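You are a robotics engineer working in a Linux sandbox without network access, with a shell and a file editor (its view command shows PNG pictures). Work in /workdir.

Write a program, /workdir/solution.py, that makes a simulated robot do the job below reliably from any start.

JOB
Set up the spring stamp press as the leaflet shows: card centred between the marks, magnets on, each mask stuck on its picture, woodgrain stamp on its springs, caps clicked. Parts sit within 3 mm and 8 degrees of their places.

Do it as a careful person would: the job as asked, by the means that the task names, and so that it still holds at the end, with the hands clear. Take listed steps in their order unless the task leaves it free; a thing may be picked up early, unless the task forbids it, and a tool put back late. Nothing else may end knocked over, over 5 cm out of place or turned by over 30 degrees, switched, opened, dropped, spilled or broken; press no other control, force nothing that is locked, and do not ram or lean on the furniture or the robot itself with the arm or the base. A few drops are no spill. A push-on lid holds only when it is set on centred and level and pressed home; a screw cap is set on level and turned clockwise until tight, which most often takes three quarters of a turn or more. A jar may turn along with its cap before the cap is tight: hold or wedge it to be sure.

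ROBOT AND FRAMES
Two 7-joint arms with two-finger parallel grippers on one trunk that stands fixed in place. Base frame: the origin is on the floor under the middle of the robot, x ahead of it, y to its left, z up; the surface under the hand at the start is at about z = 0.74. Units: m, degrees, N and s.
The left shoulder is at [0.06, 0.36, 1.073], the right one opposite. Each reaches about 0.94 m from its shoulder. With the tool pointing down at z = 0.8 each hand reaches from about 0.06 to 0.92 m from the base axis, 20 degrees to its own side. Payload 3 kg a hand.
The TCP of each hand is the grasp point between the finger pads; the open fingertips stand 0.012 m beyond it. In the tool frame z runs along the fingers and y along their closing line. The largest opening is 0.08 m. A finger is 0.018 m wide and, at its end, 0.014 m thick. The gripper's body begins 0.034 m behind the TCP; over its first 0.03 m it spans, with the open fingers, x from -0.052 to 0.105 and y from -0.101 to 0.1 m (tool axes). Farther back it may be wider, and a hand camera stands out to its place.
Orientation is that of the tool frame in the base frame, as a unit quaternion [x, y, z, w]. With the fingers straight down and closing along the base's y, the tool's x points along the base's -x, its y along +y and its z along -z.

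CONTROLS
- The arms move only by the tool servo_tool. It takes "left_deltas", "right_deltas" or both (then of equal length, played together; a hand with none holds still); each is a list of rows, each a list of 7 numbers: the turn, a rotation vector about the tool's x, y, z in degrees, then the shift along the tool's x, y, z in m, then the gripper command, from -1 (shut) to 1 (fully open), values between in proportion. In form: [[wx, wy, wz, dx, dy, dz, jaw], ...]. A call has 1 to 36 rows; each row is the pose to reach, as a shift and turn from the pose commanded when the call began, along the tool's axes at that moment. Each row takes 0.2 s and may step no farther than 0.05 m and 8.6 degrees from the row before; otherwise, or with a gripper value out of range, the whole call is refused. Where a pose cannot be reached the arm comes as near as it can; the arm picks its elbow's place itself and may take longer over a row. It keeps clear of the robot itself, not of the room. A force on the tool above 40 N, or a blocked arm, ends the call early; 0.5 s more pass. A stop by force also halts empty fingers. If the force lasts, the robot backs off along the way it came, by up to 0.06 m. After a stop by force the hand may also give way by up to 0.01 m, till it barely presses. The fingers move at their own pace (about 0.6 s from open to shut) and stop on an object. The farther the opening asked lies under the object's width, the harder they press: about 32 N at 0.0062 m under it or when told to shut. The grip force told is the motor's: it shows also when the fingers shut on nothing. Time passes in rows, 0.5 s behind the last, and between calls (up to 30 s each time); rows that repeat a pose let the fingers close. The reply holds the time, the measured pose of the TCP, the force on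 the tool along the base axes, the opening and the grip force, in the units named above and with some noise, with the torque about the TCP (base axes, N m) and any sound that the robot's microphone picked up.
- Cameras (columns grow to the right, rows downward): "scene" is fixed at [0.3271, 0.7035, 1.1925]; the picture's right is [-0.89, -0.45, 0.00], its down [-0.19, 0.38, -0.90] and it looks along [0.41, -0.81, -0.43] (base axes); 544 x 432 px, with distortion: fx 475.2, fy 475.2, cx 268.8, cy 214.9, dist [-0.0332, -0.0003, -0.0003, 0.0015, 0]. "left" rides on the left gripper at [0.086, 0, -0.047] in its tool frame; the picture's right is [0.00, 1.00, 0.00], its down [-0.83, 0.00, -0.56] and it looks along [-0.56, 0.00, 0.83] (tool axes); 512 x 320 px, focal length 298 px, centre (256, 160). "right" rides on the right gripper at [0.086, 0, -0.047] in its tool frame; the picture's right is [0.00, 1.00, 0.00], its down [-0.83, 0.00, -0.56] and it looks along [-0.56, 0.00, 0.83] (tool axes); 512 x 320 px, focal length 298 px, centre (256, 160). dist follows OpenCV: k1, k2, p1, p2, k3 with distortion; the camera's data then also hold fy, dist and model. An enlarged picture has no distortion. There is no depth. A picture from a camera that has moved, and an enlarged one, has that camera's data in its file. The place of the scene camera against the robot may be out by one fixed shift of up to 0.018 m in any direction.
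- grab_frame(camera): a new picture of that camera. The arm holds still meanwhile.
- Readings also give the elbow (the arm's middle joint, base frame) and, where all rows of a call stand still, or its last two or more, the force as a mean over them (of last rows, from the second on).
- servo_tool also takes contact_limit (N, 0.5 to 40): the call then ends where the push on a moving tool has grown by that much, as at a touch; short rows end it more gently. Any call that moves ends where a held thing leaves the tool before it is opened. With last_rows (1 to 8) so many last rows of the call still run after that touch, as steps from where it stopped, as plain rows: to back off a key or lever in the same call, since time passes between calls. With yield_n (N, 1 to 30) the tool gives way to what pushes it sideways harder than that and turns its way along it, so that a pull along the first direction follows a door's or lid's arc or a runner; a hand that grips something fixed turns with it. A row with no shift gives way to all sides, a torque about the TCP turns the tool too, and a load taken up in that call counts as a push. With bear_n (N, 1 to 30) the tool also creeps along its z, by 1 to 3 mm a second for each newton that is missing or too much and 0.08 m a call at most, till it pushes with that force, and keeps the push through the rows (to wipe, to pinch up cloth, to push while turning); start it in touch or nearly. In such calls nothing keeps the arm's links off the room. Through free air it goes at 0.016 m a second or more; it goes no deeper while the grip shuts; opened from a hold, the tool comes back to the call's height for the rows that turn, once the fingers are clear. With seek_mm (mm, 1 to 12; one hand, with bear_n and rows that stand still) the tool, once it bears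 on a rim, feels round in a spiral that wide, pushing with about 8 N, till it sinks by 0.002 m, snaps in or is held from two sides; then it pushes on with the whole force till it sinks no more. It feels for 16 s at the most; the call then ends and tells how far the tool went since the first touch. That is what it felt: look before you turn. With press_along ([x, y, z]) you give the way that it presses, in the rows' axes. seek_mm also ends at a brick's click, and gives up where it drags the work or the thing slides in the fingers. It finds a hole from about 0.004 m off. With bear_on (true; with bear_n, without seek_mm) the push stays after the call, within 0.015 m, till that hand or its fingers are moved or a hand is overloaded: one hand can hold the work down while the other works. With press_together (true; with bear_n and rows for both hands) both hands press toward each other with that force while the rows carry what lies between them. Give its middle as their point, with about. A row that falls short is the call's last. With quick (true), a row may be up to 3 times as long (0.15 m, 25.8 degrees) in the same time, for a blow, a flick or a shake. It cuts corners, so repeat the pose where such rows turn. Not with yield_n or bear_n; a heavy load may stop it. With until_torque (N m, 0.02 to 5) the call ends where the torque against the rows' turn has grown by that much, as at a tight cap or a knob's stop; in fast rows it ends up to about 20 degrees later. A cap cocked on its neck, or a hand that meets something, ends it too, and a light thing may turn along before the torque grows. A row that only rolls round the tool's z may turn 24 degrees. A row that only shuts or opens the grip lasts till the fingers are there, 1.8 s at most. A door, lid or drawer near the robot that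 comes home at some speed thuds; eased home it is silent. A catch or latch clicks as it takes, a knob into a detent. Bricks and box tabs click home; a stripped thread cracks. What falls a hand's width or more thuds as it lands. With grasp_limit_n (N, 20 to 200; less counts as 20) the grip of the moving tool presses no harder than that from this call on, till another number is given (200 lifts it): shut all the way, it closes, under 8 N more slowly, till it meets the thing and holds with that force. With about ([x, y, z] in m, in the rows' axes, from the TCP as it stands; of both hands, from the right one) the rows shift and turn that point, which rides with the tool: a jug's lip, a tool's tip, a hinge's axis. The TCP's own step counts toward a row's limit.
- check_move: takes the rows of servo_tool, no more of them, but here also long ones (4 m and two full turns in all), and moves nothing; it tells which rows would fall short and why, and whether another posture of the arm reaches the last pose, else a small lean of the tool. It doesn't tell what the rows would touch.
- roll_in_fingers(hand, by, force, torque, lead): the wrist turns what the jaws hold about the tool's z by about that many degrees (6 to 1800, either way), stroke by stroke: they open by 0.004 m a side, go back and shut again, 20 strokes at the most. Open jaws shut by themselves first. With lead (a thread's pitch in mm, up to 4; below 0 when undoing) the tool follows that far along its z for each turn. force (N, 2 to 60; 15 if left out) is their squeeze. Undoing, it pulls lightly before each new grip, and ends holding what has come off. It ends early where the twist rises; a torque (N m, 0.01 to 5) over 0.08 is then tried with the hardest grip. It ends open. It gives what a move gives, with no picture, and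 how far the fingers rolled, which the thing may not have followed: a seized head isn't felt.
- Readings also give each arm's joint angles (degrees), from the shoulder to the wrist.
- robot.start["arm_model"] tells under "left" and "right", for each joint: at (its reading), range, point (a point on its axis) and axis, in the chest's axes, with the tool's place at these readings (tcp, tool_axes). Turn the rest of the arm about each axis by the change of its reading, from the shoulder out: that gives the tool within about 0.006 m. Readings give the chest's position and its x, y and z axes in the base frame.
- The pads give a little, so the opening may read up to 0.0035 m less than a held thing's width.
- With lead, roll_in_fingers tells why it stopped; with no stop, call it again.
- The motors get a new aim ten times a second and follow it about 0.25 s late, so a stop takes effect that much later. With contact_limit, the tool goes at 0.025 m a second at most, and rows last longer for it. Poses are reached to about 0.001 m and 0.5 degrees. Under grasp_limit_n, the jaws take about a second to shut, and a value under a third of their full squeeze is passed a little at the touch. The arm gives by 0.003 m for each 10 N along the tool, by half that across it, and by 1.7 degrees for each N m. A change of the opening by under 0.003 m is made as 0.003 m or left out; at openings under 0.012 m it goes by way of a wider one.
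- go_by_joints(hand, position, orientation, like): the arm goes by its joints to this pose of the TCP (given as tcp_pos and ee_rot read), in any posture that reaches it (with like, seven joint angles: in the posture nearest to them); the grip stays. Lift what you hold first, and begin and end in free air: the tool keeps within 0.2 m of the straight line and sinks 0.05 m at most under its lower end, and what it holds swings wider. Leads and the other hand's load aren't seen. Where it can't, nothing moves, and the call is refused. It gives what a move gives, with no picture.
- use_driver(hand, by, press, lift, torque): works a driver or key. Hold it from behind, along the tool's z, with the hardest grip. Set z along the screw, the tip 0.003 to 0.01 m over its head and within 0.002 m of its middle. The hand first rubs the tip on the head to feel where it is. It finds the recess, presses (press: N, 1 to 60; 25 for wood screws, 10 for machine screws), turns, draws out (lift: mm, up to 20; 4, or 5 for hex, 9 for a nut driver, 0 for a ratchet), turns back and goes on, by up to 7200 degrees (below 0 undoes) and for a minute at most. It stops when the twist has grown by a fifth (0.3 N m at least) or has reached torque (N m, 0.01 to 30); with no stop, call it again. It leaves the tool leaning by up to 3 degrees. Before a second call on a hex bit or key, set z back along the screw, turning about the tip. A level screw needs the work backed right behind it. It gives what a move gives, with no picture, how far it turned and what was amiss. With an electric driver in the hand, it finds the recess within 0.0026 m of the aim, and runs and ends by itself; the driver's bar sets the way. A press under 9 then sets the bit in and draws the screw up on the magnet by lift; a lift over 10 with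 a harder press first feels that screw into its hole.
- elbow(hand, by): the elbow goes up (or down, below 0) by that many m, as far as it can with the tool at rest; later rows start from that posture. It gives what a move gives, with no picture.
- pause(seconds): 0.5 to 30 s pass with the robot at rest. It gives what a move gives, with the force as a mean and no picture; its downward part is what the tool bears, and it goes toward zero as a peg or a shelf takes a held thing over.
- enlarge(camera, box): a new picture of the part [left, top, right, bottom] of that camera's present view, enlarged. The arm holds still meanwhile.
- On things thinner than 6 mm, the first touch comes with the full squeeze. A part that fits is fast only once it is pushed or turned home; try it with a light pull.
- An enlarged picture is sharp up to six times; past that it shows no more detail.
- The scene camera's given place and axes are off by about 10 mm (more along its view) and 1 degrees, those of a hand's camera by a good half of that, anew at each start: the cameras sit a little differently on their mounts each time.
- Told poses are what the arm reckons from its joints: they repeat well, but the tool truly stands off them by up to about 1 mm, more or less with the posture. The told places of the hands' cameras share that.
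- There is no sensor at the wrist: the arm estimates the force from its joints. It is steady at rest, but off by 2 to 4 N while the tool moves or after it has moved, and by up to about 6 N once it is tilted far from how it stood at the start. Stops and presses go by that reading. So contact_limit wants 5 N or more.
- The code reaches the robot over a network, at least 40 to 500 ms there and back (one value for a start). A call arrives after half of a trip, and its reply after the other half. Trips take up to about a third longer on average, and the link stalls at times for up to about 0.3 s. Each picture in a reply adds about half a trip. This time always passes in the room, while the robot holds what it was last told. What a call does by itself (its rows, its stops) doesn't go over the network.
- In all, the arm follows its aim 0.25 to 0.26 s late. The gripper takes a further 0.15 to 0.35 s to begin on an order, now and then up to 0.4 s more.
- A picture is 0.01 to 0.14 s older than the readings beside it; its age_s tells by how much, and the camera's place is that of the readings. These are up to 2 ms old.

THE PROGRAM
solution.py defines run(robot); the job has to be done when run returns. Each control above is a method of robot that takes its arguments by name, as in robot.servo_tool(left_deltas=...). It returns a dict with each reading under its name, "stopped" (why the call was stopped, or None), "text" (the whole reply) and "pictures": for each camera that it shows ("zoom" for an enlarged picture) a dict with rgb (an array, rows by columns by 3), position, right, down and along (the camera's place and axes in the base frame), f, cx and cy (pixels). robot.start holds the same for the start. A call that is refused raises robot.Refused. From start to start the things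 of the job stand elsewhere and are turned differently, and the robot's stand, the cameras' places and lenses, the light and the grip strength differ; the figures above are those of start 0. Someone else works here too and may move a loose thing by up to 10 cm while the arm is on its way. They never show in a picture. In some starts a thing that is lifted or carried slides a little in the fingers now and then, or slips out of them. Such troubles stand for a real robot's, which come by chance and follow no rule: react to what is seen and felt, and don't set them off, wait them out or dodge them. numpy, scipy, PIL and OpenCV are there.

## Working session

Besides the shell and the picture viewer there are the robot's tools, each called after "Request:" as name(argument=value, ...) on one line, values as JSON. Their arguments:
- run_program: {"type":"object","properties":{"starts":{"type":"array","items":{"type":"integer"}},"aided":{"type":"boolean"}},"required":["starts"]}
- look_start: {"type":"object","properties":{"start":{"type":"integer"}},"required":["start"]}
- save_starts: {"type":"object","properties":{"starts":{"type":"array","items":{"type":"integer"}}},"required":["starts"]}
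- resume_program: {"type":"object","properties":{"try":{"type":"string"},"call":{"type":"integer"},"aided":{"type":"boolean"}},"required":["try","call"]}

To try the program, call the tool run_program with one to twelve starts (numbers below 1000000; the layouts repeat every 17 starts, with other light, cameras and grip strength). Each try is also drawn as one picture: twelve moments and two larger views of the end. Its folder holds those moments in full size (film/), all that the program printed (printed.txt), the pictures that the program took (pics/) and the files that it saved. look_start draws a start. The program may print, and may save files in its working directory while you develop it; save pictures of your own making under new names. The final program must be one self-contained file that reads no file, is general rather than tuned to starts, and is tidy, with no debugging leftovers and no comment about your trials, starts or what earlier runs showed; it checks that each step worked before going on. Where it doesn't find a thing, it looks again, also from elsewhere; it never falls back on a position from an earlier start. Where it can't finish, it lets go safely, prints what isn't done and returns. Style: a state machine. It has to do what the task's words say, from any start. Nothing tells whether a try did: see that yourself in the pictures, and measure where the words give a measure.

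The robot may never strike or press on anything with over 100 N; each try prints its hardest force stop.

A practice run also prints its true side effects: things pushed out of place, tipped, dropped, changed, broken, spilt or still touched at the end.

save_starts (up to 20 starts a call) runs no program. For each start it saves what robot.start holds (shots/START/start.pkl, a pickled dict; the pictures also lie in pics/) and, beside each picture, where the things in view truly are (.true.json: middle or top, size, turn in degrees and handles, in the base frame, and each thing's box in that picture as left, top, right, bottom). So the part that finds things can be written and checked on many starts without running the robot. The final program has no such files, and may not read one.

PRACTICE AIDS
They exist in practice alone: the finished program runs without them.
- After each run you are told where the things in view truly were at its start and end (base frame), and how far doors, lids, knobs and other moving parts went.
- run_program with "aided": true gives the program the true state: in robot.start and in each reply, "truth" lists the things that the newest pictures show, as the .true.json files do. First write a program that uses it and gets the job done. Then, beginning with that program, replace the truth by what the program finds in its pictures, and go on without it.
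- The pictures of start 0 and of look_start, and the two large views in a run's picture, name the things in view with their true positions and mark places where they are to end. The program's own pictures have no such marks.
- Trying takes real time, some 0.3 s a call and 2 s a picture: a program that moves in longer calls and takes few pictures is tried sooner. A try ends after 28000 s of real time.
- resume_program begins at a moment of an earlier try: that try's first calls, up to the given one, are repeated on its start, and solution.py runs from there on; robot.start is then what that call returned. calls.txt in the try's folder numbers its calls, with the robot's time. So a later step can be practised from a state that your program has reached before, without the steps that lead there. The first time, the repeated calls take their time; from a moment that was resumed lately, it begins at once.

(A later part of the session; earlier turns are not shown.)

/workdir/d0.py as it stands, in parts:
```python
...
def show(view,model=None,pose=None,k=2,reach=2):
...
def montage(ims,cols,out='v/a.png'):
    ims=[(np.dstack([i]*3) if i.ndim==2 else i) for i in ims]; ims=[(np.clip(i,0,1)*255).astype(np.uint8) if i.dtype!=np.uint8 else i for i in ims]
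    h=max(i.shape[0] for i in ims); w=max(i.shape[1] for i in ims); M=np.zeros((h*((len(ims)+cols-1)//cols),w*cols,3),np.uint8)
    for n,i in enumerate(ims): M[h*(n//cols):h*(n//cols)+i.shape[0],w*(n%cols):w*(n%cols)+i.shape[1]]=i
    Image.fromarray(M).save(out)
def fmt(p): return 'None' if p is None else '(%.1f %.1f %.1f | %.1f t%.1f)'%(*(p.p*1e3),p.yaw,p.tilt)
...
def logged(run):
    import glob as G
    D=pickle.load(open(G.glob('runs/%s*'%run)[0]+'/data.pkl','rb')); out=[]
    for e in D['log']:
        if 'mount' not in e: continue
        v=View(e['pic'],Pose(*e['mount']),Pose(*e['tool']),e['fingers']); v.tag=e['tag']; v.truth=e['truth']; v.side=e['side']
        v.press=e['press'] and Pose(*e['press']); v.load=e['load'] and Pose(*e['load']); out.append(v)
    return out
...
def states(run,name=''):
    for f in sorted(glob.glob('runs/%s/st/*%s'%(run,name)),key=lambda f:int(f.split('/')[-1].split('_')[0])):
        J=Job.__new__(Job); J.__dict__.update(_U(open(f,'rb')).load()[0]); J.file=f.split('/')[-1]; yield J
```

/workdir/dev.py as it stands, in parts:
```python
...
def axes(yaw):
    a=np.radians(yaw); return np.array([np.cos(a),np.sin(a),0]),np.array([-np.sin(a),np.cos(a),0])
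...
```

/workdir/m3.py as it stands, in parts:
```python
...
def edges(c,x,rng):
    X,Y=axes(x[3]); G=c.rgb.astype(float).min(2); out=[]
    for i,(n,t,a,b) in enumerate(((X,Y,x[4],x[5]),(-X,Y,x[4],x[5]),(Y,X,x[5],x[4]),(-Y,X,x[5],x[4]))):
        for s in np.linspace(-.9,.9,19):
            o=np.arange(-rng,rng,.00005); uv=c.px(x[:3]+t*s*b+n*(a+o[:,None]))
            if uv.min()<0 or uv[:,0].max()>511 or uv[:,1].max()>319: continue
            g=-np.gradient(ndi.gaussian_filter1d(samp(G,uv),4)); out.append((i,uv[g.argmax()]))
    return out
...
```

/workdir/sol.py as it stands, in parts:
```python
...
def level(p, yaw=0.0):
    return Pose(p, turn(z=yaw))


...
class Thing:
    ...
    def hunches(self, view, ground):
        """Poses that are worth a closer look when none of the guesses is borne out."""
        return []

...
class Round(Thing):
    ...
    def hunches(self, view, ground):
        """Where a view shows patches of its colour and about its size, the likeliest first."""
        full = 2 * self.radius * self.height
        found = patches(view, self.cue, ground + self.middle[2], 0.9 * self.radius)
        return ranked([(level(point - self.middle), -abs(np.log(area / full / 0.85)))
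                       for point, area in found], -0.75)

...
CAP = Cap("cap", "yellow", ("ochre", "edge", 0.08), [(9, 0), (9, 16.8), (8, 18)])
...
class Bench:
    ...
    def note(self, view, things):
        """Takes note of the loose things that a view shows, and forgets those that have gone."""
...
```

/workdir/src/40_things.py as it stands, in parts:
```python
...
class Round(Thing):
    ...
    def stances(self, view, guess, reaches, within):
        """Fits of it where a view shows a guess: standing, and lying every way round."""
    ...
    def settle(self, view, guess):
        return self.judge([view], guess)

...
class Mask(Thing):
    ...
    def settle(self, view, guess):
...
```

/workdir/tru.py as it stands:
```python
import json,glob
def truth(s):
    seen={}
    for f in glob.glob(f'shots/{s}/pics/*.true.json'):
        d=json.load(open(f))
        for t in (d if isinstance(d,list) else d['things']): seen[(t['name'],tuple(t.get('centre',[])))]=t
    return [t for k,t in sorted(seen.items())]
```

```bash
cd /workdir && cat src/60_arm.py; cat t70.py t71.py d0.py | head -90
```

```text
# ---------------------------------------------------------------- the arms

DOWN = turn(y=180)
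OPEN = 80 * MM
RULED_OUT = 100             # the cost from which a pose is not used
FINGERTIP = 12.5 * MM
LONGEST_STRETCH = 0.711     # from shoulder to wrist, a little short of a straight arm
BODY = mm(((-22, -101, -60), (22, 101, -33)), ((-33, -101, -110), (33, 101, -60)),
          ((-55, -20, -100), (0, 20, -44)), ((-45, -45, -260), (45, 45, -110)),
          ((0, -8, -90), (92, 8, -60)))
CAMERA_CASE = mm((-8, -14, -33), (20, 14, -5))      # from the lens, along the tool's axes
SLANT = 0.30                # how far the loaded arm gives outward, as a share of its give upward
SIDE_ROOM = 0.56            # from the middle of the kit; there may be a wall beyond
HANDS_APART = 0.27          # the least from the working hand to the resting one
SPIN = (-103.0, 193.0)      # the wrist's roll, toward the robot's middle, short of its stops


def hand_axes(yaw, tilt=0.0, roll=0.0):
    """Tool axes; at yaw 0 the camera is on the robot's side, and tilt lowers the camera."""
    return turn(z=yaw) @ turn(y=-tilt) @ turn(x=roll) @ DOWN


def finger_boxes(opening):
    """The fingers as boxes in the tool frame, each given by its lowest and highest corner."""
    gap = opening / 2 / MM
    return np.array([np.sort(mm((-half, side * gap, top), (half, side * (gap + thick), end)), 0)
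                     for side in (-1, 1) for half, thick, top, end
                     in ((9, 14, -6, 12.5), (10, 19, -18, -6), (11, 27, -33, -18))])


def box_gaps(boxes, points):
    """How near the points come to each box."""
    outside = np.maximum(boxes[:, :1] - points, points - boxes[:, 1:]).clip(0)
    return np.sqrt((outside ** 2).sum(2).min(1, initial=1.0))


def lowest(pose, boxes, up=UP):
    """The height of the lowest corner of boxes that are given in that frame."""
    return pose.p @ up + (boxes * (up @ pose.axes)).min(1).sum(1).min()


class Arm:
    """One arm with its gripper and camera."""

    def __init__(self, robot, side, bench):
        self.robot, self.side, self.bench = robot, side, bench
        self.load = None    # the thing in the fingers and its pose in the tool frame
        self.width = 0.0    # how wide it is between them
        start = robot.start
        self.reading = start
        self.aim, self.jaw = self.pose, OPEN
        self.inward = -1 if side == "left" else 1
        self.shoulder = (np.array(start["chest position"])
                         + np.array(start["arm_model"][side]["point"][0]) @ start["chest axes"])
        self.home = Pose(self.shoulder + (0.36, 0, -0.04), hand_axes(0))
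        self.mount = Pose()
        self.platen = None  # the platen's height as this arm reckons it, once calibrated
        self.drift = np.zeros(3)    # how far off, in the tool frame, it tends to set masks down
        self.heard = []
        self.told_camera = self.pose.inverse() * View(start["pictures"][side], Pose()).told

    @property
    def pose(self):
        return Pose(self.read("tcp_pos"), Rotation.from_quat(self.read("ee_rot")).as_matrix())

    @property
    def camera(self):
        """The camera's pose in the tool frame."""
        return self.told_camera * self.mount

    def read(self, name):
        return self.reading[f"{self.side}_{name}"]

    # -- what it can reach

    def azimuth(self, point):
        return heading(point - self.shoulder)

    def stretch(self, pose):
        flange, along = pose((0, 0, -0.207)), pose.axes[:, 2]
        back = self.shoulder - flange
        across = back - (back @ along) * along
        return norm(back - 0.088 * across / norm(across))

    def split(self, pose):
        """A pose's lean (a rotation vector) and its yaw, counted as the wrist would take it."""
        upright = pose.axes @ DOWN.T
        axis = np.cross(UP, upright[:, 2])
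        lean = axis * Pose(axes=upright).tilt / max(norm(axis), 1e-9)
        middle = self.azimuth(pose.p) + self.inward * np.mean(SPIN)
        return lean, middle + wrap(heading((turn(*-lean) @ upright)[:, 0]) - middle)

    def spin(self, pose):
        return self.inward * (self.split(pose)[1] - self.azimuth(pose.p))

    def strain(self, pose):
        """How hard the arm finds a pose: 0 is easy, infinite is beyond it."""
        stretch, spin = self.stretch(pose), self.spin(pose)
        if stretch > LONGEST_STRETCH or not SPIN[0] <= spin <= SPIN[1]:
            return np.inf
        return 2 * ramp(stretch, 0.685, LONGEST_STRETCH) ** 2 + (spin / 180) ** 2

    def between(self, start, end, step=40 * MM, angle=8.0):
        """Poses on a straight way to `end` that turn the wrist the way round that it can go."""
        (lean0, yaw0), (lean1, yaw1) = self.split(start), self.split(end)
        turning = norm(lean1 - lean0) + abs(yaw1 - yaw0)
        count = int(np.ceil(max(norm(end.p - start.p) / step, turning / angle, 1)))
        return [Pose(start.p + (end.p - start.p) * s,
                     turn(*lean0 + (lean1 - lean0) * s) @ hand_axes(yaw0 + (yaw1 - yaw0) * s))
                for s in np.linspace(0, 1, count + 1)[1:]]

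    # -- what it would hit

    def room(self, pose, points, opening):
        """The gaps between the parts of the hand in that pose and their surroundings."""
        body = np.r_[BODY, [self.camera.p + CAMERA_CASE]]
        near = pose.local(points[apart(points, pose.p) < 0.22])
        inward, wrist = np.array([0, self.inward, 0]), (0, 0, -0.12)
        return np.r_[box_gaps(np.r_[body, finger_boxes(opening)], near),
                     lowest(pose, body) - self.bench.table - 24 * MM,
                     lowest(pose, body, inward) - self.inward * self.bench.middle[1] + SIDE_ROOM,
                     norm(pose(wrist) - self.home(wrist) * (1, -1, 1)) - HANDS_APART]

    def risk(self, pose, points, opening, lifts=(0, 20, 45)):
        """What speaks against coming down to a pose: 0 is nothing, infinite rules it out."""
        strain = self.strain(pose)
        if strain == np.inf:
            return strain
        gaps = np.min([self.room(pose.shifted(UP * lift * MM), points, opening)
                       for lift in lifts], 0)
        too_close = (gaps < (1 if self.load else 3) * MM).sum()
        return strain + 3 * (ramp(gaps, 16 * MM, 0) ** 2).sum() + RULED_OUT * too_close

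    def best(self, options, points, opening, lifts=(0, 20, 45)):
        """Of (pose, cost) pairs, the one with the least cost and risk together, and that sum."""
        chosen, least = None, RULED_OUT
        for pose, cost in sorted(options, key=lambda option: option[1] + self.strain(option[0])):
            if cost + self.strain(pose) >= least:
                break
            cost += self.risk(pose, points, opening, lifts)
            if cost < least:
                chosen, least = pose, cost
        return chosen, least

    def headroom(self, pose, points):
        """The smallest gap around the hand and its load on their way through a pose."""
        if self.stretch(pose) > LONGEST_STRETCH + 3 * MM:
            return -1.0
        floor = self.bench.table + 26 * MM
        gaps = [*self.room(pose, points, self.read("opening")),
                lowest(pose, finger_boxes(self.read("opening"))) - floor]
        if self.load:
            bounds, held = self.load[0].bounds[None], pose * self.load[1]
            gaps += [*box_gaps(bounds, held.local(points)), lowest(held, bounds) - floor]
        return min(gaps)

    # -- moving

    def reckoned_aim(self):
        """The pose that the motors aim at; the joints stick a little to either side of it."""
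        off = self.aim.inverse() * self.pose
        if norm(off.p) > 1.5 * MM or norm(turn_of(off.axes)) > 1.2:
            return self.pose
        return self.aim * Pose(off.p / 3, turn(*turn_of(off.axes) / 3))

    def play(self, poses, jaws=None, **options):
        """Goes through poses, one to a row, and tells why it stopped, or None."""
        base = self.reckoned_aim()
        rows = list(zip(poses, jaws or [self.jaw] * len(poses)))
        while rows:
            deltas = []
            while rows and len(deltas) < 24:
                change = base.inverse() * rows[0][0]
                if deltas and norm(turn_of(change.axes)) > 160:
                    break
                last, self.jaw = rows.pop(0)
                deltas.append([*map(float, turn_of(change.axes)), *map(float, change.p),
                               float(np.clip(2 * self.jaw / OPEN - 1, -1, 1))])
            self.reading = self.robot.servo_tool(**{f"{self.side}_deltas": deltas}, **options)
            self.heard += [self.reading["heard"]] if self.reading.get("heard") else []
            if self.reading["stopped"]:
                self.aim = self.pose
                if "left the tool" in self.reading["stopped"]:
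                    self.lose_load()
                return self.reading["stopped"]
            self.aim = base = last
        return None

    def way(self, *goals, step=40 * MM):
        poses = [goals[0]]
        for goal in goals[1:]:
            poses += self.between(poses[-1], goal, step)
        return poses[1:]

    def tuck_elbow(self):
        """Raises the elbow, and so brings it in, if it has swung out toward a wall."""
        toward_wrist = self.pose((0, 0, -0.207)) - self.shoulder
        outward = self.inward * np.cross(toward_wrist, UP)
        if (self.read("elbow") - self.shoulder) @ outward > 25 * MM * norm(outward):
            with contextlib.suppress(self.robot.Refused):
                self.reading = self.robot.elbow(hand=self.side, by=0.1)

    def go(self, *goals, exact=False):
        """Moves through free air by way of the goals; slowly when loaded or folding up."""
        if self.inward * (self.bench.middle[1] - goals[-1].p[1]) > 0.22:
            self.tuck_elbow()
        step = (25 if self.load or apart(goals[-1].p, self.shoulder) < 0.45 else 40) * MM
        stopped = self.play(self.way(self.pose, *goals, goals[-1], step=step))
        if not stopped and norm(self.pose.p - goals[-1].p) > (0.7 if exact else 3) * MM:
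            stopped = self.play(self.way(self.pose, goals[-1], step=step))
        if stopped:
            raise Trouble(f"the {self.side} arm was stopped: {stopped}")
        if norm(self.pose.p - goals[-1].p) > (4 if exact else 60) * MM:
            raise Trouble(f"the {self.side} arm fell short")

    def travel(self, goal, exact=False):
        """Goes to a pose by the lowest way that keeps the hand and its load clear."""
        points, routes = self.bench.obstacles(), []
        for drawn_in, height in itertools.product((0, 0.25, 0.45), (60, 75, 90, 110, 135, 170, 220)):
            route = [pose.shifted(UP * max(0, self.bench.table + height * MM - pose.p[2]))
                     for pose in (self.pose, goal)]
            if drawn_in:
                route[1:1] = [pose.shifted((self.shoulder - pose.p) * (drawn_in, drawn_in, 0))
                              for pose in route]
            gap = min(self.headroom(pose, points) for pose in self.way(*route, step=15 * MM))
            routes.append((route, gap))
            if gap > 14 * MM:
                break
        self.go(*ranked(routes, -np.inf)[0], goal, exact=exact)

    def feel(self, *goals, limit=7, step=1.5 * MM):
        """Creeps by way of the goals or to the first touch, and tells how far short it ended."""
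        self.play(self.way(self.pose, *goals, step=step), contact_limit=limit)
        return norm(self.pose.p - goals[-1].p)

    def ease(self, goal):
        """Goes to a pose on a way that should be free, and tells whether it was."""
        return any(self.feel(goal, step=3 * MM) < 1.5 * MM for _ in range(2))

    def downward(self):
        """The way to aim so as to press straight down: under a load the arm gives outward too."""
        inward = (self.shoulder - self.pose.p) * (1, 1, 0)
        return SLANT * inward / norm(inward) - UP

    def note_bump(self):
        reach = self.read("opening") / 2 + 7 * MM
        tips = self.pose([(0, side * reach, FINGERTIP) for side in (-1, 1)])
        self.bench.bumps = np.r_[self.bench.bumps, tips]

    def refresh(self):
        self.reading = self.robot.pause(seconds=0.5)

    def rise(self, height=45 * MM):
        self.go(self.pose.shifted(UP * height))

    def set_jaw(self, opening, **options):
        self.play([self.pose], [opening], **options)
        return self.read("opening")

    def is_loaded(self):
        """Whether the jaws are shut on their load; a thin one does not hold them apart."""
        return self.load is not None and (self.width < 3 * MM or self.read("opening") > 0.6 * MM)

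    def has_load(self):
        return self.is_loaded() and -3.5 * MM < self.read("opening") - self.width < 2 * MM

    def take(self, thing, pose, grip, squeeze):
        self.load, self.width = (thing, self.pose.inverse() * pose), grip.width
        self.set_jaw(0, grasp_limit_n=squeeze)
        self.bench.forget(pose.p)
        if not self.has_load():
            self.bench.expect(thing, pose)
            self.let_go(grip.wide)
            raise Trouble(f"the fingers did not shut on the {thing.name}")
        if isinstance(thing, Mask) and apart(pose.p, self.bench.press.p) > 0.12:
            self.bench.vacated[self.side].append(pose.p)

    def lose_load(self):
        """Takes note that the load must have fallen to the table below."""
        if self.load:
            thing, held = self.load
            self.bench.expect(thing, level((*self.pose(held.p)[:2], self.bench.table)))
        self.load = None

    def let_go(self, opening, lift=45 * MM):
        self.load = None
        self.set_jaw(opening)
        self.rise(lift)

    def set_down(self):
        """Lowers the load onto whatever is below it, and lets go."""
        self.feel(self.pose.shifted(UP * (self.bench.table - self.pose.p[2])), step=2.5 * MM)
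        self.let_go(self.width + 14 * MM)

    # -- looking

    def aimed(self, target, distance, axes):
        """The tool pose, with these axes, in which the camera looks at a target."""
        return Pose(target - axes @ self.camera((0, 0, distance)), axes)

    def vantage(self, target, distance, yaws=(0, -30, 30, 60), tilts=(-15, -5, 5, 15, 25)):
        """A clear pose for looking down on a target as steeply as may be, or None."""
        options = [(self.aimed(target, distance,
                               hand_axes(self.azimuth(target) + self.inward * yaw, tilt)),
                    ((tilt + 20) / 25) ** 2 + rank / 4)
                   for rank, yaw in enumerate(yaws) for tilt in tilts]
        points = self.bench.obstacles()
        if self.load:
            options = [option for option in options if self.headroom(option[0], points) > 10 * MM]
        return self.best(options, points, self.read("opening"), (-15, 0))[0]

    def visit(self, target, distance, **choice):
        """Points the camera at a target from above, and tells whether the hand could get there."""
        pose = self.vantage(target, distance, **choice)
        if pose:
            self.travel(pose)
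        return bool(pose)

    def look(self, target, distance, **choice):
        return self.snap() if self.visit(target, distance, **choice) else None

    def view(self, picture):
        return View(picture, self.mount, self.pose, finger_boxes(self.read("opening")))

    def snap(self):
        return self.view(self.robot.grab_frame(camera=self.side)["pictures"][self.side])

    def zoom(self, point, width):
        """An enlarged picture whose height takes in `width` round a point."""
        view = self.view(self.robot.start["pictures"][self.side])
        view.pose = self.pose * self.camera
        share = np.clip(width * view.scale(point) / view.size[1], 1 / 6, 1)
        half = view.size * share / 2
        middle = np.clip(view.pixels(point), half, view.size - half)
        frame = [*map(float, middle - half), *map(float, middle + half)]
        return self.view(self.robot.enlarge(camera=self.side, box=frame)["pictures"]["zoom"])
from d0 import *
Js=[J for J in states('050_start41','stand_up')]
for J in Js[:3]:
    a=J.arm; st=J.steps[0]; print(J.file,fmt(st.found),st.found.axes[:,2].round(2),fmt(a.pose))
    found=st.found; along = a.inward * (heading(found.axes[:, 2]) - a.azimuth(found.p))
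    p=a.vantage(found.p,.2,yaws=(along,along+180),tilts=(5,15)); print('  along',along,fmt(p),p and (a.spin(p),a.stretch(p)))
    m=Righting(st); r=m.plan(a); print('  plan',r and (fmt(r[1]),a.split(r[1]),a.stretch(r[1]),fmt(m.putting),a.stretch(m.putting)))
from d0 import *
seen=set()
for run in ('050_start41','050_start44','048_start2','048_start0','047_start10','047_start0','050_start42','050_start46','050_start48','050_start49','050_start50','046_start20','044_start6','050_start43'):
    Js=list(states(run,'stand_up'))[:1] or [J for J in states(run,'pick') if J.steps[0].thing is CAP or J.steps[0].thing is SPRING][-1:]
    for J in Js:
        a=J.arm; st=J.steps[0]; m=Righting(st); th=st.thing
        g=[Grip(m.TIPS,0,l,2*th.radius,16) for l in m.LEANS]; pts=a.bench.obstacles(without=st.found.p)
        f=m.free_spot(a,g,pts); print(run,st.name,fmt(f),'rel',((f.p-a.bench.middle)*1e3).round()[:2],'d%.0f'%(apart(f.p,a.shoulder)*1e3),[round(a.risk(f*x.pose,pts,x.wide,(0,25)),1) for x in g],'gap',[round(a.room(f*x.pose,pts,x.wide)[:-3].min()*1e3) for x in g], m.plan(a) is not None)
V=logged('050_start44'); W=[v for v in V if v.tag in('find:far cap','stand_up:far cap','pick:far cap')]
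class A: pass
J=list(states('050_start44','stand_up'))[0]; st=J.steps[0]
for i,j,f in ((4,5,st.found),(9,10,level((.7525,-.0627,.7451))),(9,4,level((.7525,-.0627,.7451))),(12,13,Pose(np.array([.7592,-.0718,.7563]),st.found.axes))):
    a=A(); a.zoom=lambda *k:W[j]; a.bench=J.bench; st.view=W[i]; st.found=f; t=time.time()
    p=st.look_again(a,CAP.judge); print(i,j,fmt(p),p.axes[:,2].round(2),(p(CAP.middle)*1e3).round(1),round(time.time()-t,1))
from sol import *
import sol,pickle,time,json,glob
from PIL import Image
from dev import load
from tru import truth
np.set_printoptions(precision=4,suppress=True,linewidth=200)
def show(view,model=None,pose=None,k=2,reach=2):
    im=cv2.resize((view.rgb*255).astype(np.uint8),None,fx=k,fy=k,interpolation=cv2.INTER_CUBIC)
    for m,p in ([(model,pose)] if callable(model) else model or []):
        if p is None: continue
        for part in m(view,p):
            t=Trace(view,p,reach*MM,*part)
            for e in view.pixels(p(part[0])):
                e=np.clip((e+.5)*k-.5,-5000,5000); cv2.line(im,tuple(np.round(e[0]*16).astype(int)),tuple(np.round(e[1]*16).astype(int)),(255,0,255),1,cv2.LINE_AA,4)
            for q in t.found: cv2.circle(im,tuple(np.round(((q+.5)*k-.5)*16).astype(int)),16,(0,255,0),-1,cv2.LINE_AA,4)
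    return im
def montage(ims,cols,out='v/a.png'):
    ims=[(np.dstack([i]*3) if i.ndim==2 else i) for i in ims]; ims=[(np.clip(i,0,1)*255).astype(np.uint8) if i.dtype!=np.uint8 else i for i in ims]
    h=max(i.shape[0] for i in ims); w=max(i.shape[1] for i in ims); M=np.zeros((h*((len(ims)+cols-1)//cols),w*cols,3),np.uint8)
    for n,i in enumerate(ims): M[h*(n//cols):h*(n//cols)+i.shape[0],w*(n%cols):w*(n%cols)+i.shape[1]]=i
    Image.fromarray(M).save(out)
def fmt(p): return 'None' if p is None else '(%.1f %.1f %.1f | %.1f t%.1f)'%(*(p.p*1e3),p.yaw,p.tilt)
def data(run):
    D=pickle.load(open(run+'/data.pkl','rb'))
    for h in ('left','right'):
        D[h]={k:Pose(*v) for k,v in D[h].items()}
    return D
def views(D,tag,side=None):
    return [View(e['pic'],D[e['side']]['mount']) for e in D['log'] if e['tag'].startswith(tag) and side in (None,e['side'])]
def runs(): return sorted(set(f[:-9] for f in glob.glob('runs/009*/data.pkl')+glob.glob('runs/010*/data.pkl')),key=lambda r:int(r.split('start')[1]))
def logged(run):
    import glob as G
    D=pickle.load(open(G.glob('runs/%s*'%run)[0]+'/data.pkl','rb')); out=[]
    for e in D['log']:
        if 'mount' not in e: continue
        v=View(e['pic'],Pose(*e['mount']),Pose(*e['tool']),e['fingers']); v.tag=e['tag']; v.truth=e['truth']; v.side=e['side']
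        v.press=e['press'] and Pose(*e['press']); v.load=e['load'] and Pose(*e['load']); out.append(v)
    return out
def tagged(V,t): return [v for v in V if v.tag.startswith(t)]
class _U(pickle.Unpickler):
    def persistent_load(s,i):
        return None if i[0]=='robot' else getattr(sol,i[1]) if i[0]=='class' else {t.name:t for t in (CARD,BAR,MAGNET,SPRING,CAP,*MASKS)}[i[1]]
def states(run,name=''):
    for f in sorted(glob.glob('runs/%s/st/*%s'%(run,name)),key=lambda f:int(f.split('/')[-1].split('_')[0])):
        J=Job.__new__(Job); J.__dict__.update(_U(open(f,'rb')).load()[0]); J.file=f.split('/')[-1]; yield J
```

```bash
cd /workdir && ls runs/051_start0/st | tr '\n' ' '; ls runs/051_start0/pics | grep png | tail -40 | tr '\n' ' '; sed -n 170,195p runs/051_start0/calls.txt | cut -c1-200; sed -n '/^class Round/,/^class [A-Z][a-z]*(Thing)/p' src/40_things.py | head -150
```

```text
102_pick 108_carry 110_seat 114_check_card 118_begin 118_find 121_pick 128_carry 132_check_card 136_find 142_stand_up 144_pick 151_carry 155_check_card 159_find 162_stand_up 177_find 191_stand_up 193_check_card 197_find 203_stand_up 205_check_card 209_find 215_stand_up 217_check_card 54_begin 58_find 62_pick 68_carry 70_seat 75_check_card 79_begin 79_find 82_pick 88_carry 90_seat 95_check_card 99_begin 99_find 144_zoom.png 146_right.png 147_zoom.png 149_zoom.png 162_right.png 164_zoom.png 166_right.png 170_right.png 171_zoom.png 173_zoom.png 175_zoom.png 187_right.png 190_zoom.png 192_right.png 193_zoom.png 195_zoom.png 197_zoom.png 212_right.png 213_zoom.png 214_zoom.png 216_right.png 217_zoom.png 218_zoom.png 221_right.png 223_right.png 224_zoom.png 225_zoom.png 229_right.png 231_zoom.png 233_right.png 235_right.png 236_zoom.png 237_zoom.png 242_right.png 244_zoom.png 246_right.png 249_right.png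 250_zoom.png 255_right.png 257_zoom.png 170 271.7 s servo_tool
171 272.9 s servo_tool
172 278.4 s servo_tool
173 279.2 s servo_tool
174 280.4 s servo_tool
175 285.3 s servo_tool
176 286.8 s servo_tool
177 287.9 s servo_tool
178 293.1 s servo_tool
179 293.1 s grab_frame
180 293.4 s enlarge
181 293.7 s enlarge
182 298.1 s servo_tool
183 298.2 s grab_frame
184 298.4 s enlarge
185 298.7 s enlarge
186 301.5 s servo_tool
187 301.5 s grab_frame
188 303.4 s servo_tool
189 303.4 s grab_frame
190 303.7 s enlarge
191 304.0 s enlarge
192 305.5 s pause
193 306.5 s servo_tool
194 309.7 s servo_tool
195 309.9 s grab_frame
class Round(Thing):
    """A small round part; its origin is the middle of its foot."""

    symmetries = [level((0, 0, 0), yaw) for yaw in range(0, 360, 15)]

    def __init__(self, name, cue, edges, profile):
        self.name, self.cue, self.edges = name, cue, edges
        self.solid = lathe(*profile)
        self.radius, self.height = np.max(profile, axis=0)
        self.middle = mm(0, 0, self.height / 2)
        self.bulk = wall(ring(self.radius, self.height, count=12), self.height)
        self.bounds = mm((-10, -10, 0), (10, 10, self.height))

    def model(self, view, pose):
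        return [(silhouette(view, pose, self.solid, 4 * MM), *self.edges)]

    def is_lying(self, pose):
        return 45 < pose.tilt < 135

    def ground(self, pose):
        """The height of what it rests on in that pose."""
        return pose(self.middle)[2] - (self.radius * MM if self.is_lying(pose) else self.middle[2])

    def stances(self, view, guess, reaches, within):
        """Fits of it where a view shows a guess: standing, and lying every way round."""
        pixel, ground = view.pixels(guess(self.middle)), self.ground(guess)
        centred = Pose(-self.middle)
        standing = level(view.at_height(pixel, ground + self.middle[2])) * centred
        yield fit([view], self.model, standing, "xy", reaches, within)
        middle = view.at_height(pixel, ground + self.radius * MM)
        for yaw in range(0, 360, 45):
            lying = Pose(middle, turn(z=yaw) @ turn(y=90)) * centred
            pose, share = fit([view], self.model, lying, "yzX", (6, *reaches), within)
            yield pose, share - 0.05

    def hunches(self, view, ground):
        """Where a view shows patches of its colour and about its size, the likeliest first."""
        full = 2 * self.radius * self.height
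        found = patches(view, self.cue, ground + self.middle[2], 0.9 * self.radius)
        return ranked([(level(point - self.middle), -abs(np.log(area / full / 0.85)))
                       for point, area in found], -0.75)

    def guesses(self, view, ground):
        found = []
        for hunch in self.hunches(view, ground):
            fits = self.stances(view, hunch, (5, 3, 2), 1)
            standing = next(fits)
            found.append(standing if standing[1] > 0.6 else max(fits, key=score))
        return ranked(found, 0.6)

    def settle(self, view, guess):
        return self.judge([view], guess)

    def judge(self, views, guess):
        """How it stands or lies; from one side alone the two can look alike."""
        standing, *lying = self.stances(views[-1], guess, (5, 3), 0.7)
        best = [standing, *sorted(lying, key=score)[-3:]]
        return max((self.refine(views, pose) for pose, _ in best),
                   key=lambda result: result[1] - 0.12 * is_fallen(result[0]))

    def refine(self, views, pose):
        """The height of a lying part can be told only from two sides."""
        free = "xyz" if not self.is_lying(pose) else "xyzX" if len(views) > 1 else "yzX"
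        return fit(views, self.model, pose, free, (3, 2, 1.5))

    def verify(self, view, target):
        return fit([view], self.model, target, "xy", (4, 3, 2, 1.5))


class Spring(Round):
    sure = 0.6
    PITCH = 4.2     # mm

    def model(self, view, pose):
        """Close by, a lying spring is mostly gaps, so it is traced with them filled in."""
        if not self.is_lying(pose) or view.scale(pose.p) < 2.5 / MM:
            return super().model(view, pose)
        rim = silhouette(view, pose, self.solid * (0.9, 0.9, 1), 4 * MM)
        return [(rim, view.filled(self.cue, pose.p), "edge", 0.04, 3)]

    def stripes(self, view, pose):
        """How clearly a view shows its coils along it."""
        along = np.arange(3, 29, 0.25)
        facing = pose * level((0, 0, 0), heading(pose.local(view.pose.p)))
        light = np.log(view.plan("white", facing, box([5.5], [0], along)[None])[0] + 0.05)
        waves = np.hanning(len(along)) * np.exp(2j * np.pi * along / self.PITCH)
        return 4 * abs(np.mean(waves * (light - light.mean())))

    def refine(self, views, pose):
        """A standing spring is tried at three heights, since a fit can catch on the wrong coil."""
        refine = super().refine
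        if self.is_lying(pose):
            pose, share = refine(views, pose)
            return pose, share if self.stripes(views[0], pose) > 0.2 else 0.0
        return max((refine(views, pose.shifted(UP * turns * self.PITCH * MM))
                    for turns in (0, -1, 1)), key=score)

    def held_model(self, view, pose):
        """Too little of it shows between the fingers; its post will centre it."""
        return []

    def verify(self, view, target):
        """Its coils must show to both sides of the post, in the lower half and in the upper."""
        facing = level(target.p, heading(view.pose.p - target.p))
        flanks = [box([0], side * np.linspace(4.8, 6.3, 4), np.arange(foot, foot + 13, 0.5))
                  for side in (-1, 1) for foot in (2, 17)]
        return target, ramp(view.plan(self.cue, facing, np.array(flanks)).mean(1).min(), 0, 0.3)


class Magnet(Round):
    """The foot of its knob is of no use for measuring: it is mirrored in the disc below."""

    DISC = pieces(ring(9.2, 5), 3 * MM)

    def model(self, view, pose):
        knob = silhouette(view, pose, self.solid, 3 * MM)
        disc = self.DISC[~hidden(view, pose, self.DISC, self.solid, MM)]
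        return [(knob[knob[..., 2].min(1) > 7 * MM], *self.edges), (disc, "colour", "change")]

    def held_model(self, view, pose):
        """The near rim of the disc, where the red of the knob's mirror image ends."""
        facing = level((0, 0, 0), heading(pose.local(view.pose.p)))
        return [(facing(pieces(ring(9, 5)[[2, 1, 0, -2, -3]], 0.7 * MM)), *self.edges)]


class Cap(Round):
    FLIP = Pose(mm(0, 0, 18), turn(y=180))

    def judge(self, views, guess):
        """Also tells its ends apart: the foot is the one with the bore."""
        (pose, share), view = super().judge(views, guess), views[-1]
        facing = pose if pose.local(view.pose.p)[2] > self.middle[2] else pose * self.FLIP
        bore, face = (view.plan("dark", facing, ring(radius, 18)[:, None]).mean()
                      for radius in (2.5, 6))
        return facing * self.FLIP if bore - face > 0.15 else facing, share

    def verify(self, view, target):
        return fit([view], self.model, target, "xyz", (4, 3, 2, 1.5))


class Mask(Thing):
```

```bash
cd /workdir && cat > t72.py <<'E'
from d0 import *
V=logged('051_start0'); idx=[i for i,v in enumerate(V) if v.tag.startswith('stand_up:far cap')]
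i=idx[3] if len(idx)>3 else idx[-1]
print([(k,v.tag) for k,v in enumerate(V)][-28:])
W=[v for v in V if v.tag.startswith('find:far cap')]
J=list(states('051_start0','find'))[-4:]; print([j.file for j in J])
J=[j for j in states('051_start0','find') if j.file.startswith('177')][0]
print([fmt(p) for p in J.bench.seen[CAP]])
k=[k for k,v in enumerate(V) if v.tag.startswith('stand_up')]
print(k)
E
python3 t72.py
```

```text
[(52, 'check:far cap'), (53, 'find:far cap'), (54, 'find:far cap'), (55, 'stand_up:far cap'), (56, 'stand_up:far cap'), (57, 'find:far cap'), (58, 'find:far cap'), (59, 'find:far cap'), (60, 'find:far cap'), (61, 'find:far cap'), (62, 'find:far cap'), (63, 'find:far cap'), (64, 'find:far cap'), (65, 'find:far cap'), (66, 'find:far cap'), (67, 'check_card:far cap'), (68, 'check:far cap'), (69, 'find:far cap'), (70, 'find:far cap'), (71, 'find:far cap'), (72, 'find:far cap'), (73, 'check_card:far cap'), (74, 'check:far cap'), (75, 'find:far cap'), (76, 'find:far cap'), (77, 'find:far cap'), (78, 'check_card:far cap'), (79, 'check:far cap')]
['159_find', '177_find', '197_find', '209_find']
['(434.8 126.2 746.2 | -171.8 t89.8)', '(926.1 -210.8 756.5 | 180.0 t90.0)']
[49, 55, 56]
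```

```bash
cd /workdir && cat > t72.py <<'E'
from d0 import *
V=logged('051_start0')
montage([V[k].rgb for k in range(55,64)],3)
J=[j for j in states('051_start0','find') if j.file.startswith('177')][0]
b=J.bench; b.note(V[57],[CAP]); print([fmt(p) for p in b.seen[CAP]]); print([fmt(p) for p in CAP.hunches(V[57],b.table+.004)], fmt(V[57].pose))
E
python3 t72.py
```

```text
['(418.8 108.0 756.5 | 90.0 t90.0)', '(926.1 -210.8 756.5 | 180.0 t90.0)']
['(426.0 118.0 743.5 | 0.0 t0.0)'] (275.2 107.5 941.8 | 96.8 t140.7)
```

View /workdir/v/a.png

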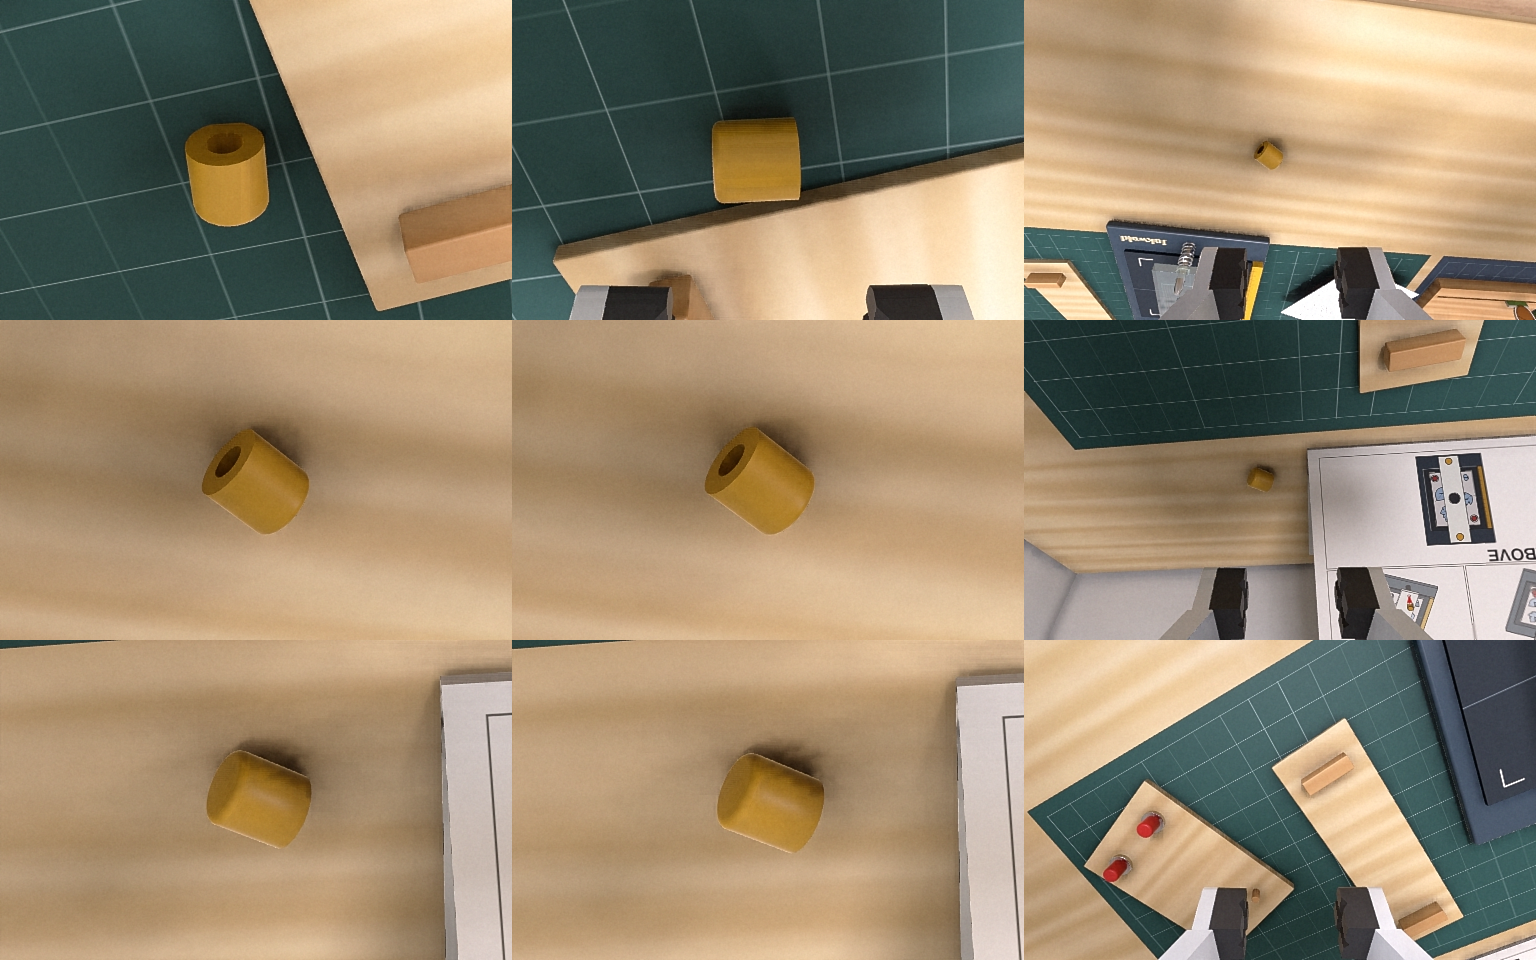

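```bash
cd /workdir && grep -n "CAP = \|MAGNET = \|SPRING = " -A3 src/40_things.py; sed -n '/^class Thing/,/^class Round/p' src/40_things.py; sed -n '/def cue/,/def plan/p' src/30_seeing.py | head -90; sed -n '/^class Trace/,$p' src/30_seeing.py | head -120
cat > t73.py <<'E'
from d0 import *
V=logged('051_start0')
ims=[]
for k,g in ((58,level((.426,.118,.7435))),(61,level((.93,-.225,.7435))),(55,level((.80,-.175,.7435)))):
    v=V[k]; st=list(CAP.stances(v,g,(5,3),.7)); print([round(s,2) for _,s in st])
    p,s=CAP.settle(v,g); print(fmt(p),p.axes[:,2].round(2),s); ims+=[show(v,CAP.model,p,k=1),v.cue(CAP.edges[0])*2+.5 if hasattr(v,'cue') else v.rgb]
montage(ims,2)
E
python3 t73.py
```

```text
366:MAGNET = Magnet("magnet", "scarlet", ("red", "edge", 0.08), [(6.5, 4), (6.5, 18.8), (5.5, 20)])
367:SPRING = Spring("spring", "steel", ("paper", "edge", 0.04), [(6.8, 0.5), (6.8, 31.5)])
368:CAP = Cap("cap", "yellow", ("ochre", "edge", 0.08), [(9, 0), (9, 16.8), (8, 18)])
369-MASKS = [
370-    Mask("maple mask", (17, 40), [-48, -143, -23, -70, 43, 60, 100, 157],
371-         [122, 198, 82, 186, 52, 168, 12, 172, -8, 150, -28, 94, -34, 96, -42, 130, -54, 140, -72,
class Thing:
    """A part of the kit.

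    `span` is how much a close picture of it takes in, `sure` the share of its edges that make
    a finding, and `blur` how far (mm) they may seem to lie from their places.
    """

    span, sure, blur = 70 * MM, 0.7, 0.7
    symmetries = [Pose()]

    def hunches(self, view, ground):
        """Poses that are worth a closer look when none of the guesses is borne out."""
        return []

    def held_model(self, view, pose):
        """The edges that tell how it sits between the fingers."""
        return self.model(view, pose)

    def is_shown(self, view, pose):
        return view.shows(pose(np.array(list(itertools.product(*self.bounds.T))))).sum() >= 6


class Round(Thing):
class Trace:
    """Where a view shows pieces of a thing's outline, sought to both sides of their places.

    An "edge" has more of the feature inside than outside, a "line" is a thin stripe of it
    and a "change" is a step of either sign. Along a `ragged` outline, misses count so much less.
    """

    def __init__(self, view, pose, reach, outline, feature, kind="edge", least=0.06, ragged=1):
        outline, reach = outline[view.shows(pose(outline)).all(1)], reach + (ragged - 1) * MM
        self.view, self.sought, self.ragged = view, len(outline), ragged
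        self.points, self.normals, self.found = np.zeros((0, 3)), np.zeros((0, 2)), np.zeros((0, 2))
        self.scale = view.scale(pose(outline.mean((0, 1))) if len(outline) else pose.p)
        if not len(outline):
            return
        ends = view.pixels(pose(outline))
        along = ends[:, 1] - ends[:, 0]
        normals = along[:, ::-1] * (1, -1) / (norm(along, axis=1, keepdims=True) + 1e-9)
        width = 2 * max(0.9, self.scale * (0.4 if kind == "line" else 0.15) * MM)
        span, pad = int(2 * max(reach * self.scale, 2)), int(3 * width)
        offsets = np.arange(-span - pad, span + pad + 1) / 2
        feet = ends[:, :1] + along[:, None] * np.linspace(0.1, 0.9, 5)[:, None]
        grid = feet[:, :, None] + normals[:, None, None] * offsets[:, None]
        profile = sample(view.feature(feature), np.clip(grid, 0, view.size - 1)).mean(1)
        order = 2 if kind == "line" else 1
        answer = -ndimage.gaussian_filter1d(profile, width, 1, order) * 2.5 * width ** order
        if kind == "change":
            answer = norm(answer.reshape(len(ends), len(offsets), -1), axis=2)
        answer, offsets = answer[:, pad:-pad], offsets[pad:-pad]
        k = (answer * (1 - 0.5 * (2 * offsets / span) ** 2))[:, 1:-1].argmax(1) + 1
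        rows = np.arange(len(k))
        for _ in range(3):
            k = np.clip(k + np.sign(answer[rows, k + 1] - answer[rows, k - 1]).astype(int)
                        * (np.maximum(answer[rows, k + 1], answer[rows, k - 1]) > answer[rows, k]),
                        1, len(offsets) - 2)
        before, peak, after = (answer[rows, k + side] for side in (-1, 0, 1))
        keep = (peak > least) & (peak >= np.maximum(before, after))
        shift = offsets[k] + (after - before) / (4 * (2 * peak - before - after) + 1e-9)
        self.points, self.normals = outline.mean(1)[keep], normals[keep]
        self.found = (ends.mean(1) + normals * shift[:, None])[keep]

    def misses(self, pose):
        """How far (mm) the outline in that pose lies from what was found."""
        off = self.view.pixels(pose(self.points)) - self.found
        return (off * self.normals).sum(1) / self.scale / MM / self.ragged


def misses(traces, pose):
    return np.concatenate([[], *(trace.misses(pose) for trace in traces)])


def traced(views, model, pose, reach):
    return [Trace(view, pose, reach * MM, *part) for view in views for part in model(view, pose)]


def share_near(traces, pose, within):
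    near = sum((abs(t.misses(pose)) < max(within, 0.7 / t.scale / MM)).sum() for t in traces)
    return near / max(sum(trace.sought for trace in traces), 8)


def support(view, model, pose, within=0.7):
    """The share of a model's edges that a view shows within so many mm of their places."""
    return share_near(traced([view], model, pose, 2 * within), pose, within)


def fit(views, model, pose, free, reaches, within=0.5, damping=0.02):
    """Refines a pose by a model's edges; also tells what share of them bear the result out.

    `free` names what may change: x, y, z for shifts and X, Y, Z for turns, in the thing's axes.
    """
    chosen = np.eye(6)[["xyzXYZ".index(name) for name in free]]
    for reach in reaches:
        traces = traced(views, model, pose, reach)
        if len(misses(traces, pose)) < 2 * len(free):
            return pose, 0.0
        step = least_squares(lambda v: np.r_[misses(traces, pose.nudged(v @ chosen)), damping * v],
                             np.zeros(len(free)), loss="cauchy", f_scale=max(0.3, reach / 4),
                             xtol=1e-3, max_nfev=25).x
        pose = pose.nudged(step @ chosen)
    return pose, share_near(traces, pose, within)
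[np.float64(0.38), np.float64(0.36), np.float64(0.86), np.float64(0.86), np.float64(0.36), np.float64(0.33), np.float64(0.74), np.float64(0.69), np.float64(0.33)]
(421.4 108.6 752.5 | 52.7 t90.0) [0.51 0.86 0.  ] 0.6764705882352942
[np.float64(0.35), np.float64(0.29), np.float64(0.74), np.float64(0.24), np.float64(0.21), np.float64(0.24), np.float64(0.8), np.float64(0.24), np.float64(0.3)]
(933.5 -220.8 752.5 | -131.2 t90.0) [-0.57 -0.82 -0.  ] 0.6470588235294118
[np.float64(0.26), np.float64(0.95), np.float64(0.57), np.float64(0.51), np.float64(0.95), np.float64(0.95), np.float64(0.45), np.float64(0.54), np.float64(0.95)]
(784.2 -172.8 752.5 | -26.6 t90.0) [ 0.98 -0.17  0.  ] 1.0
```

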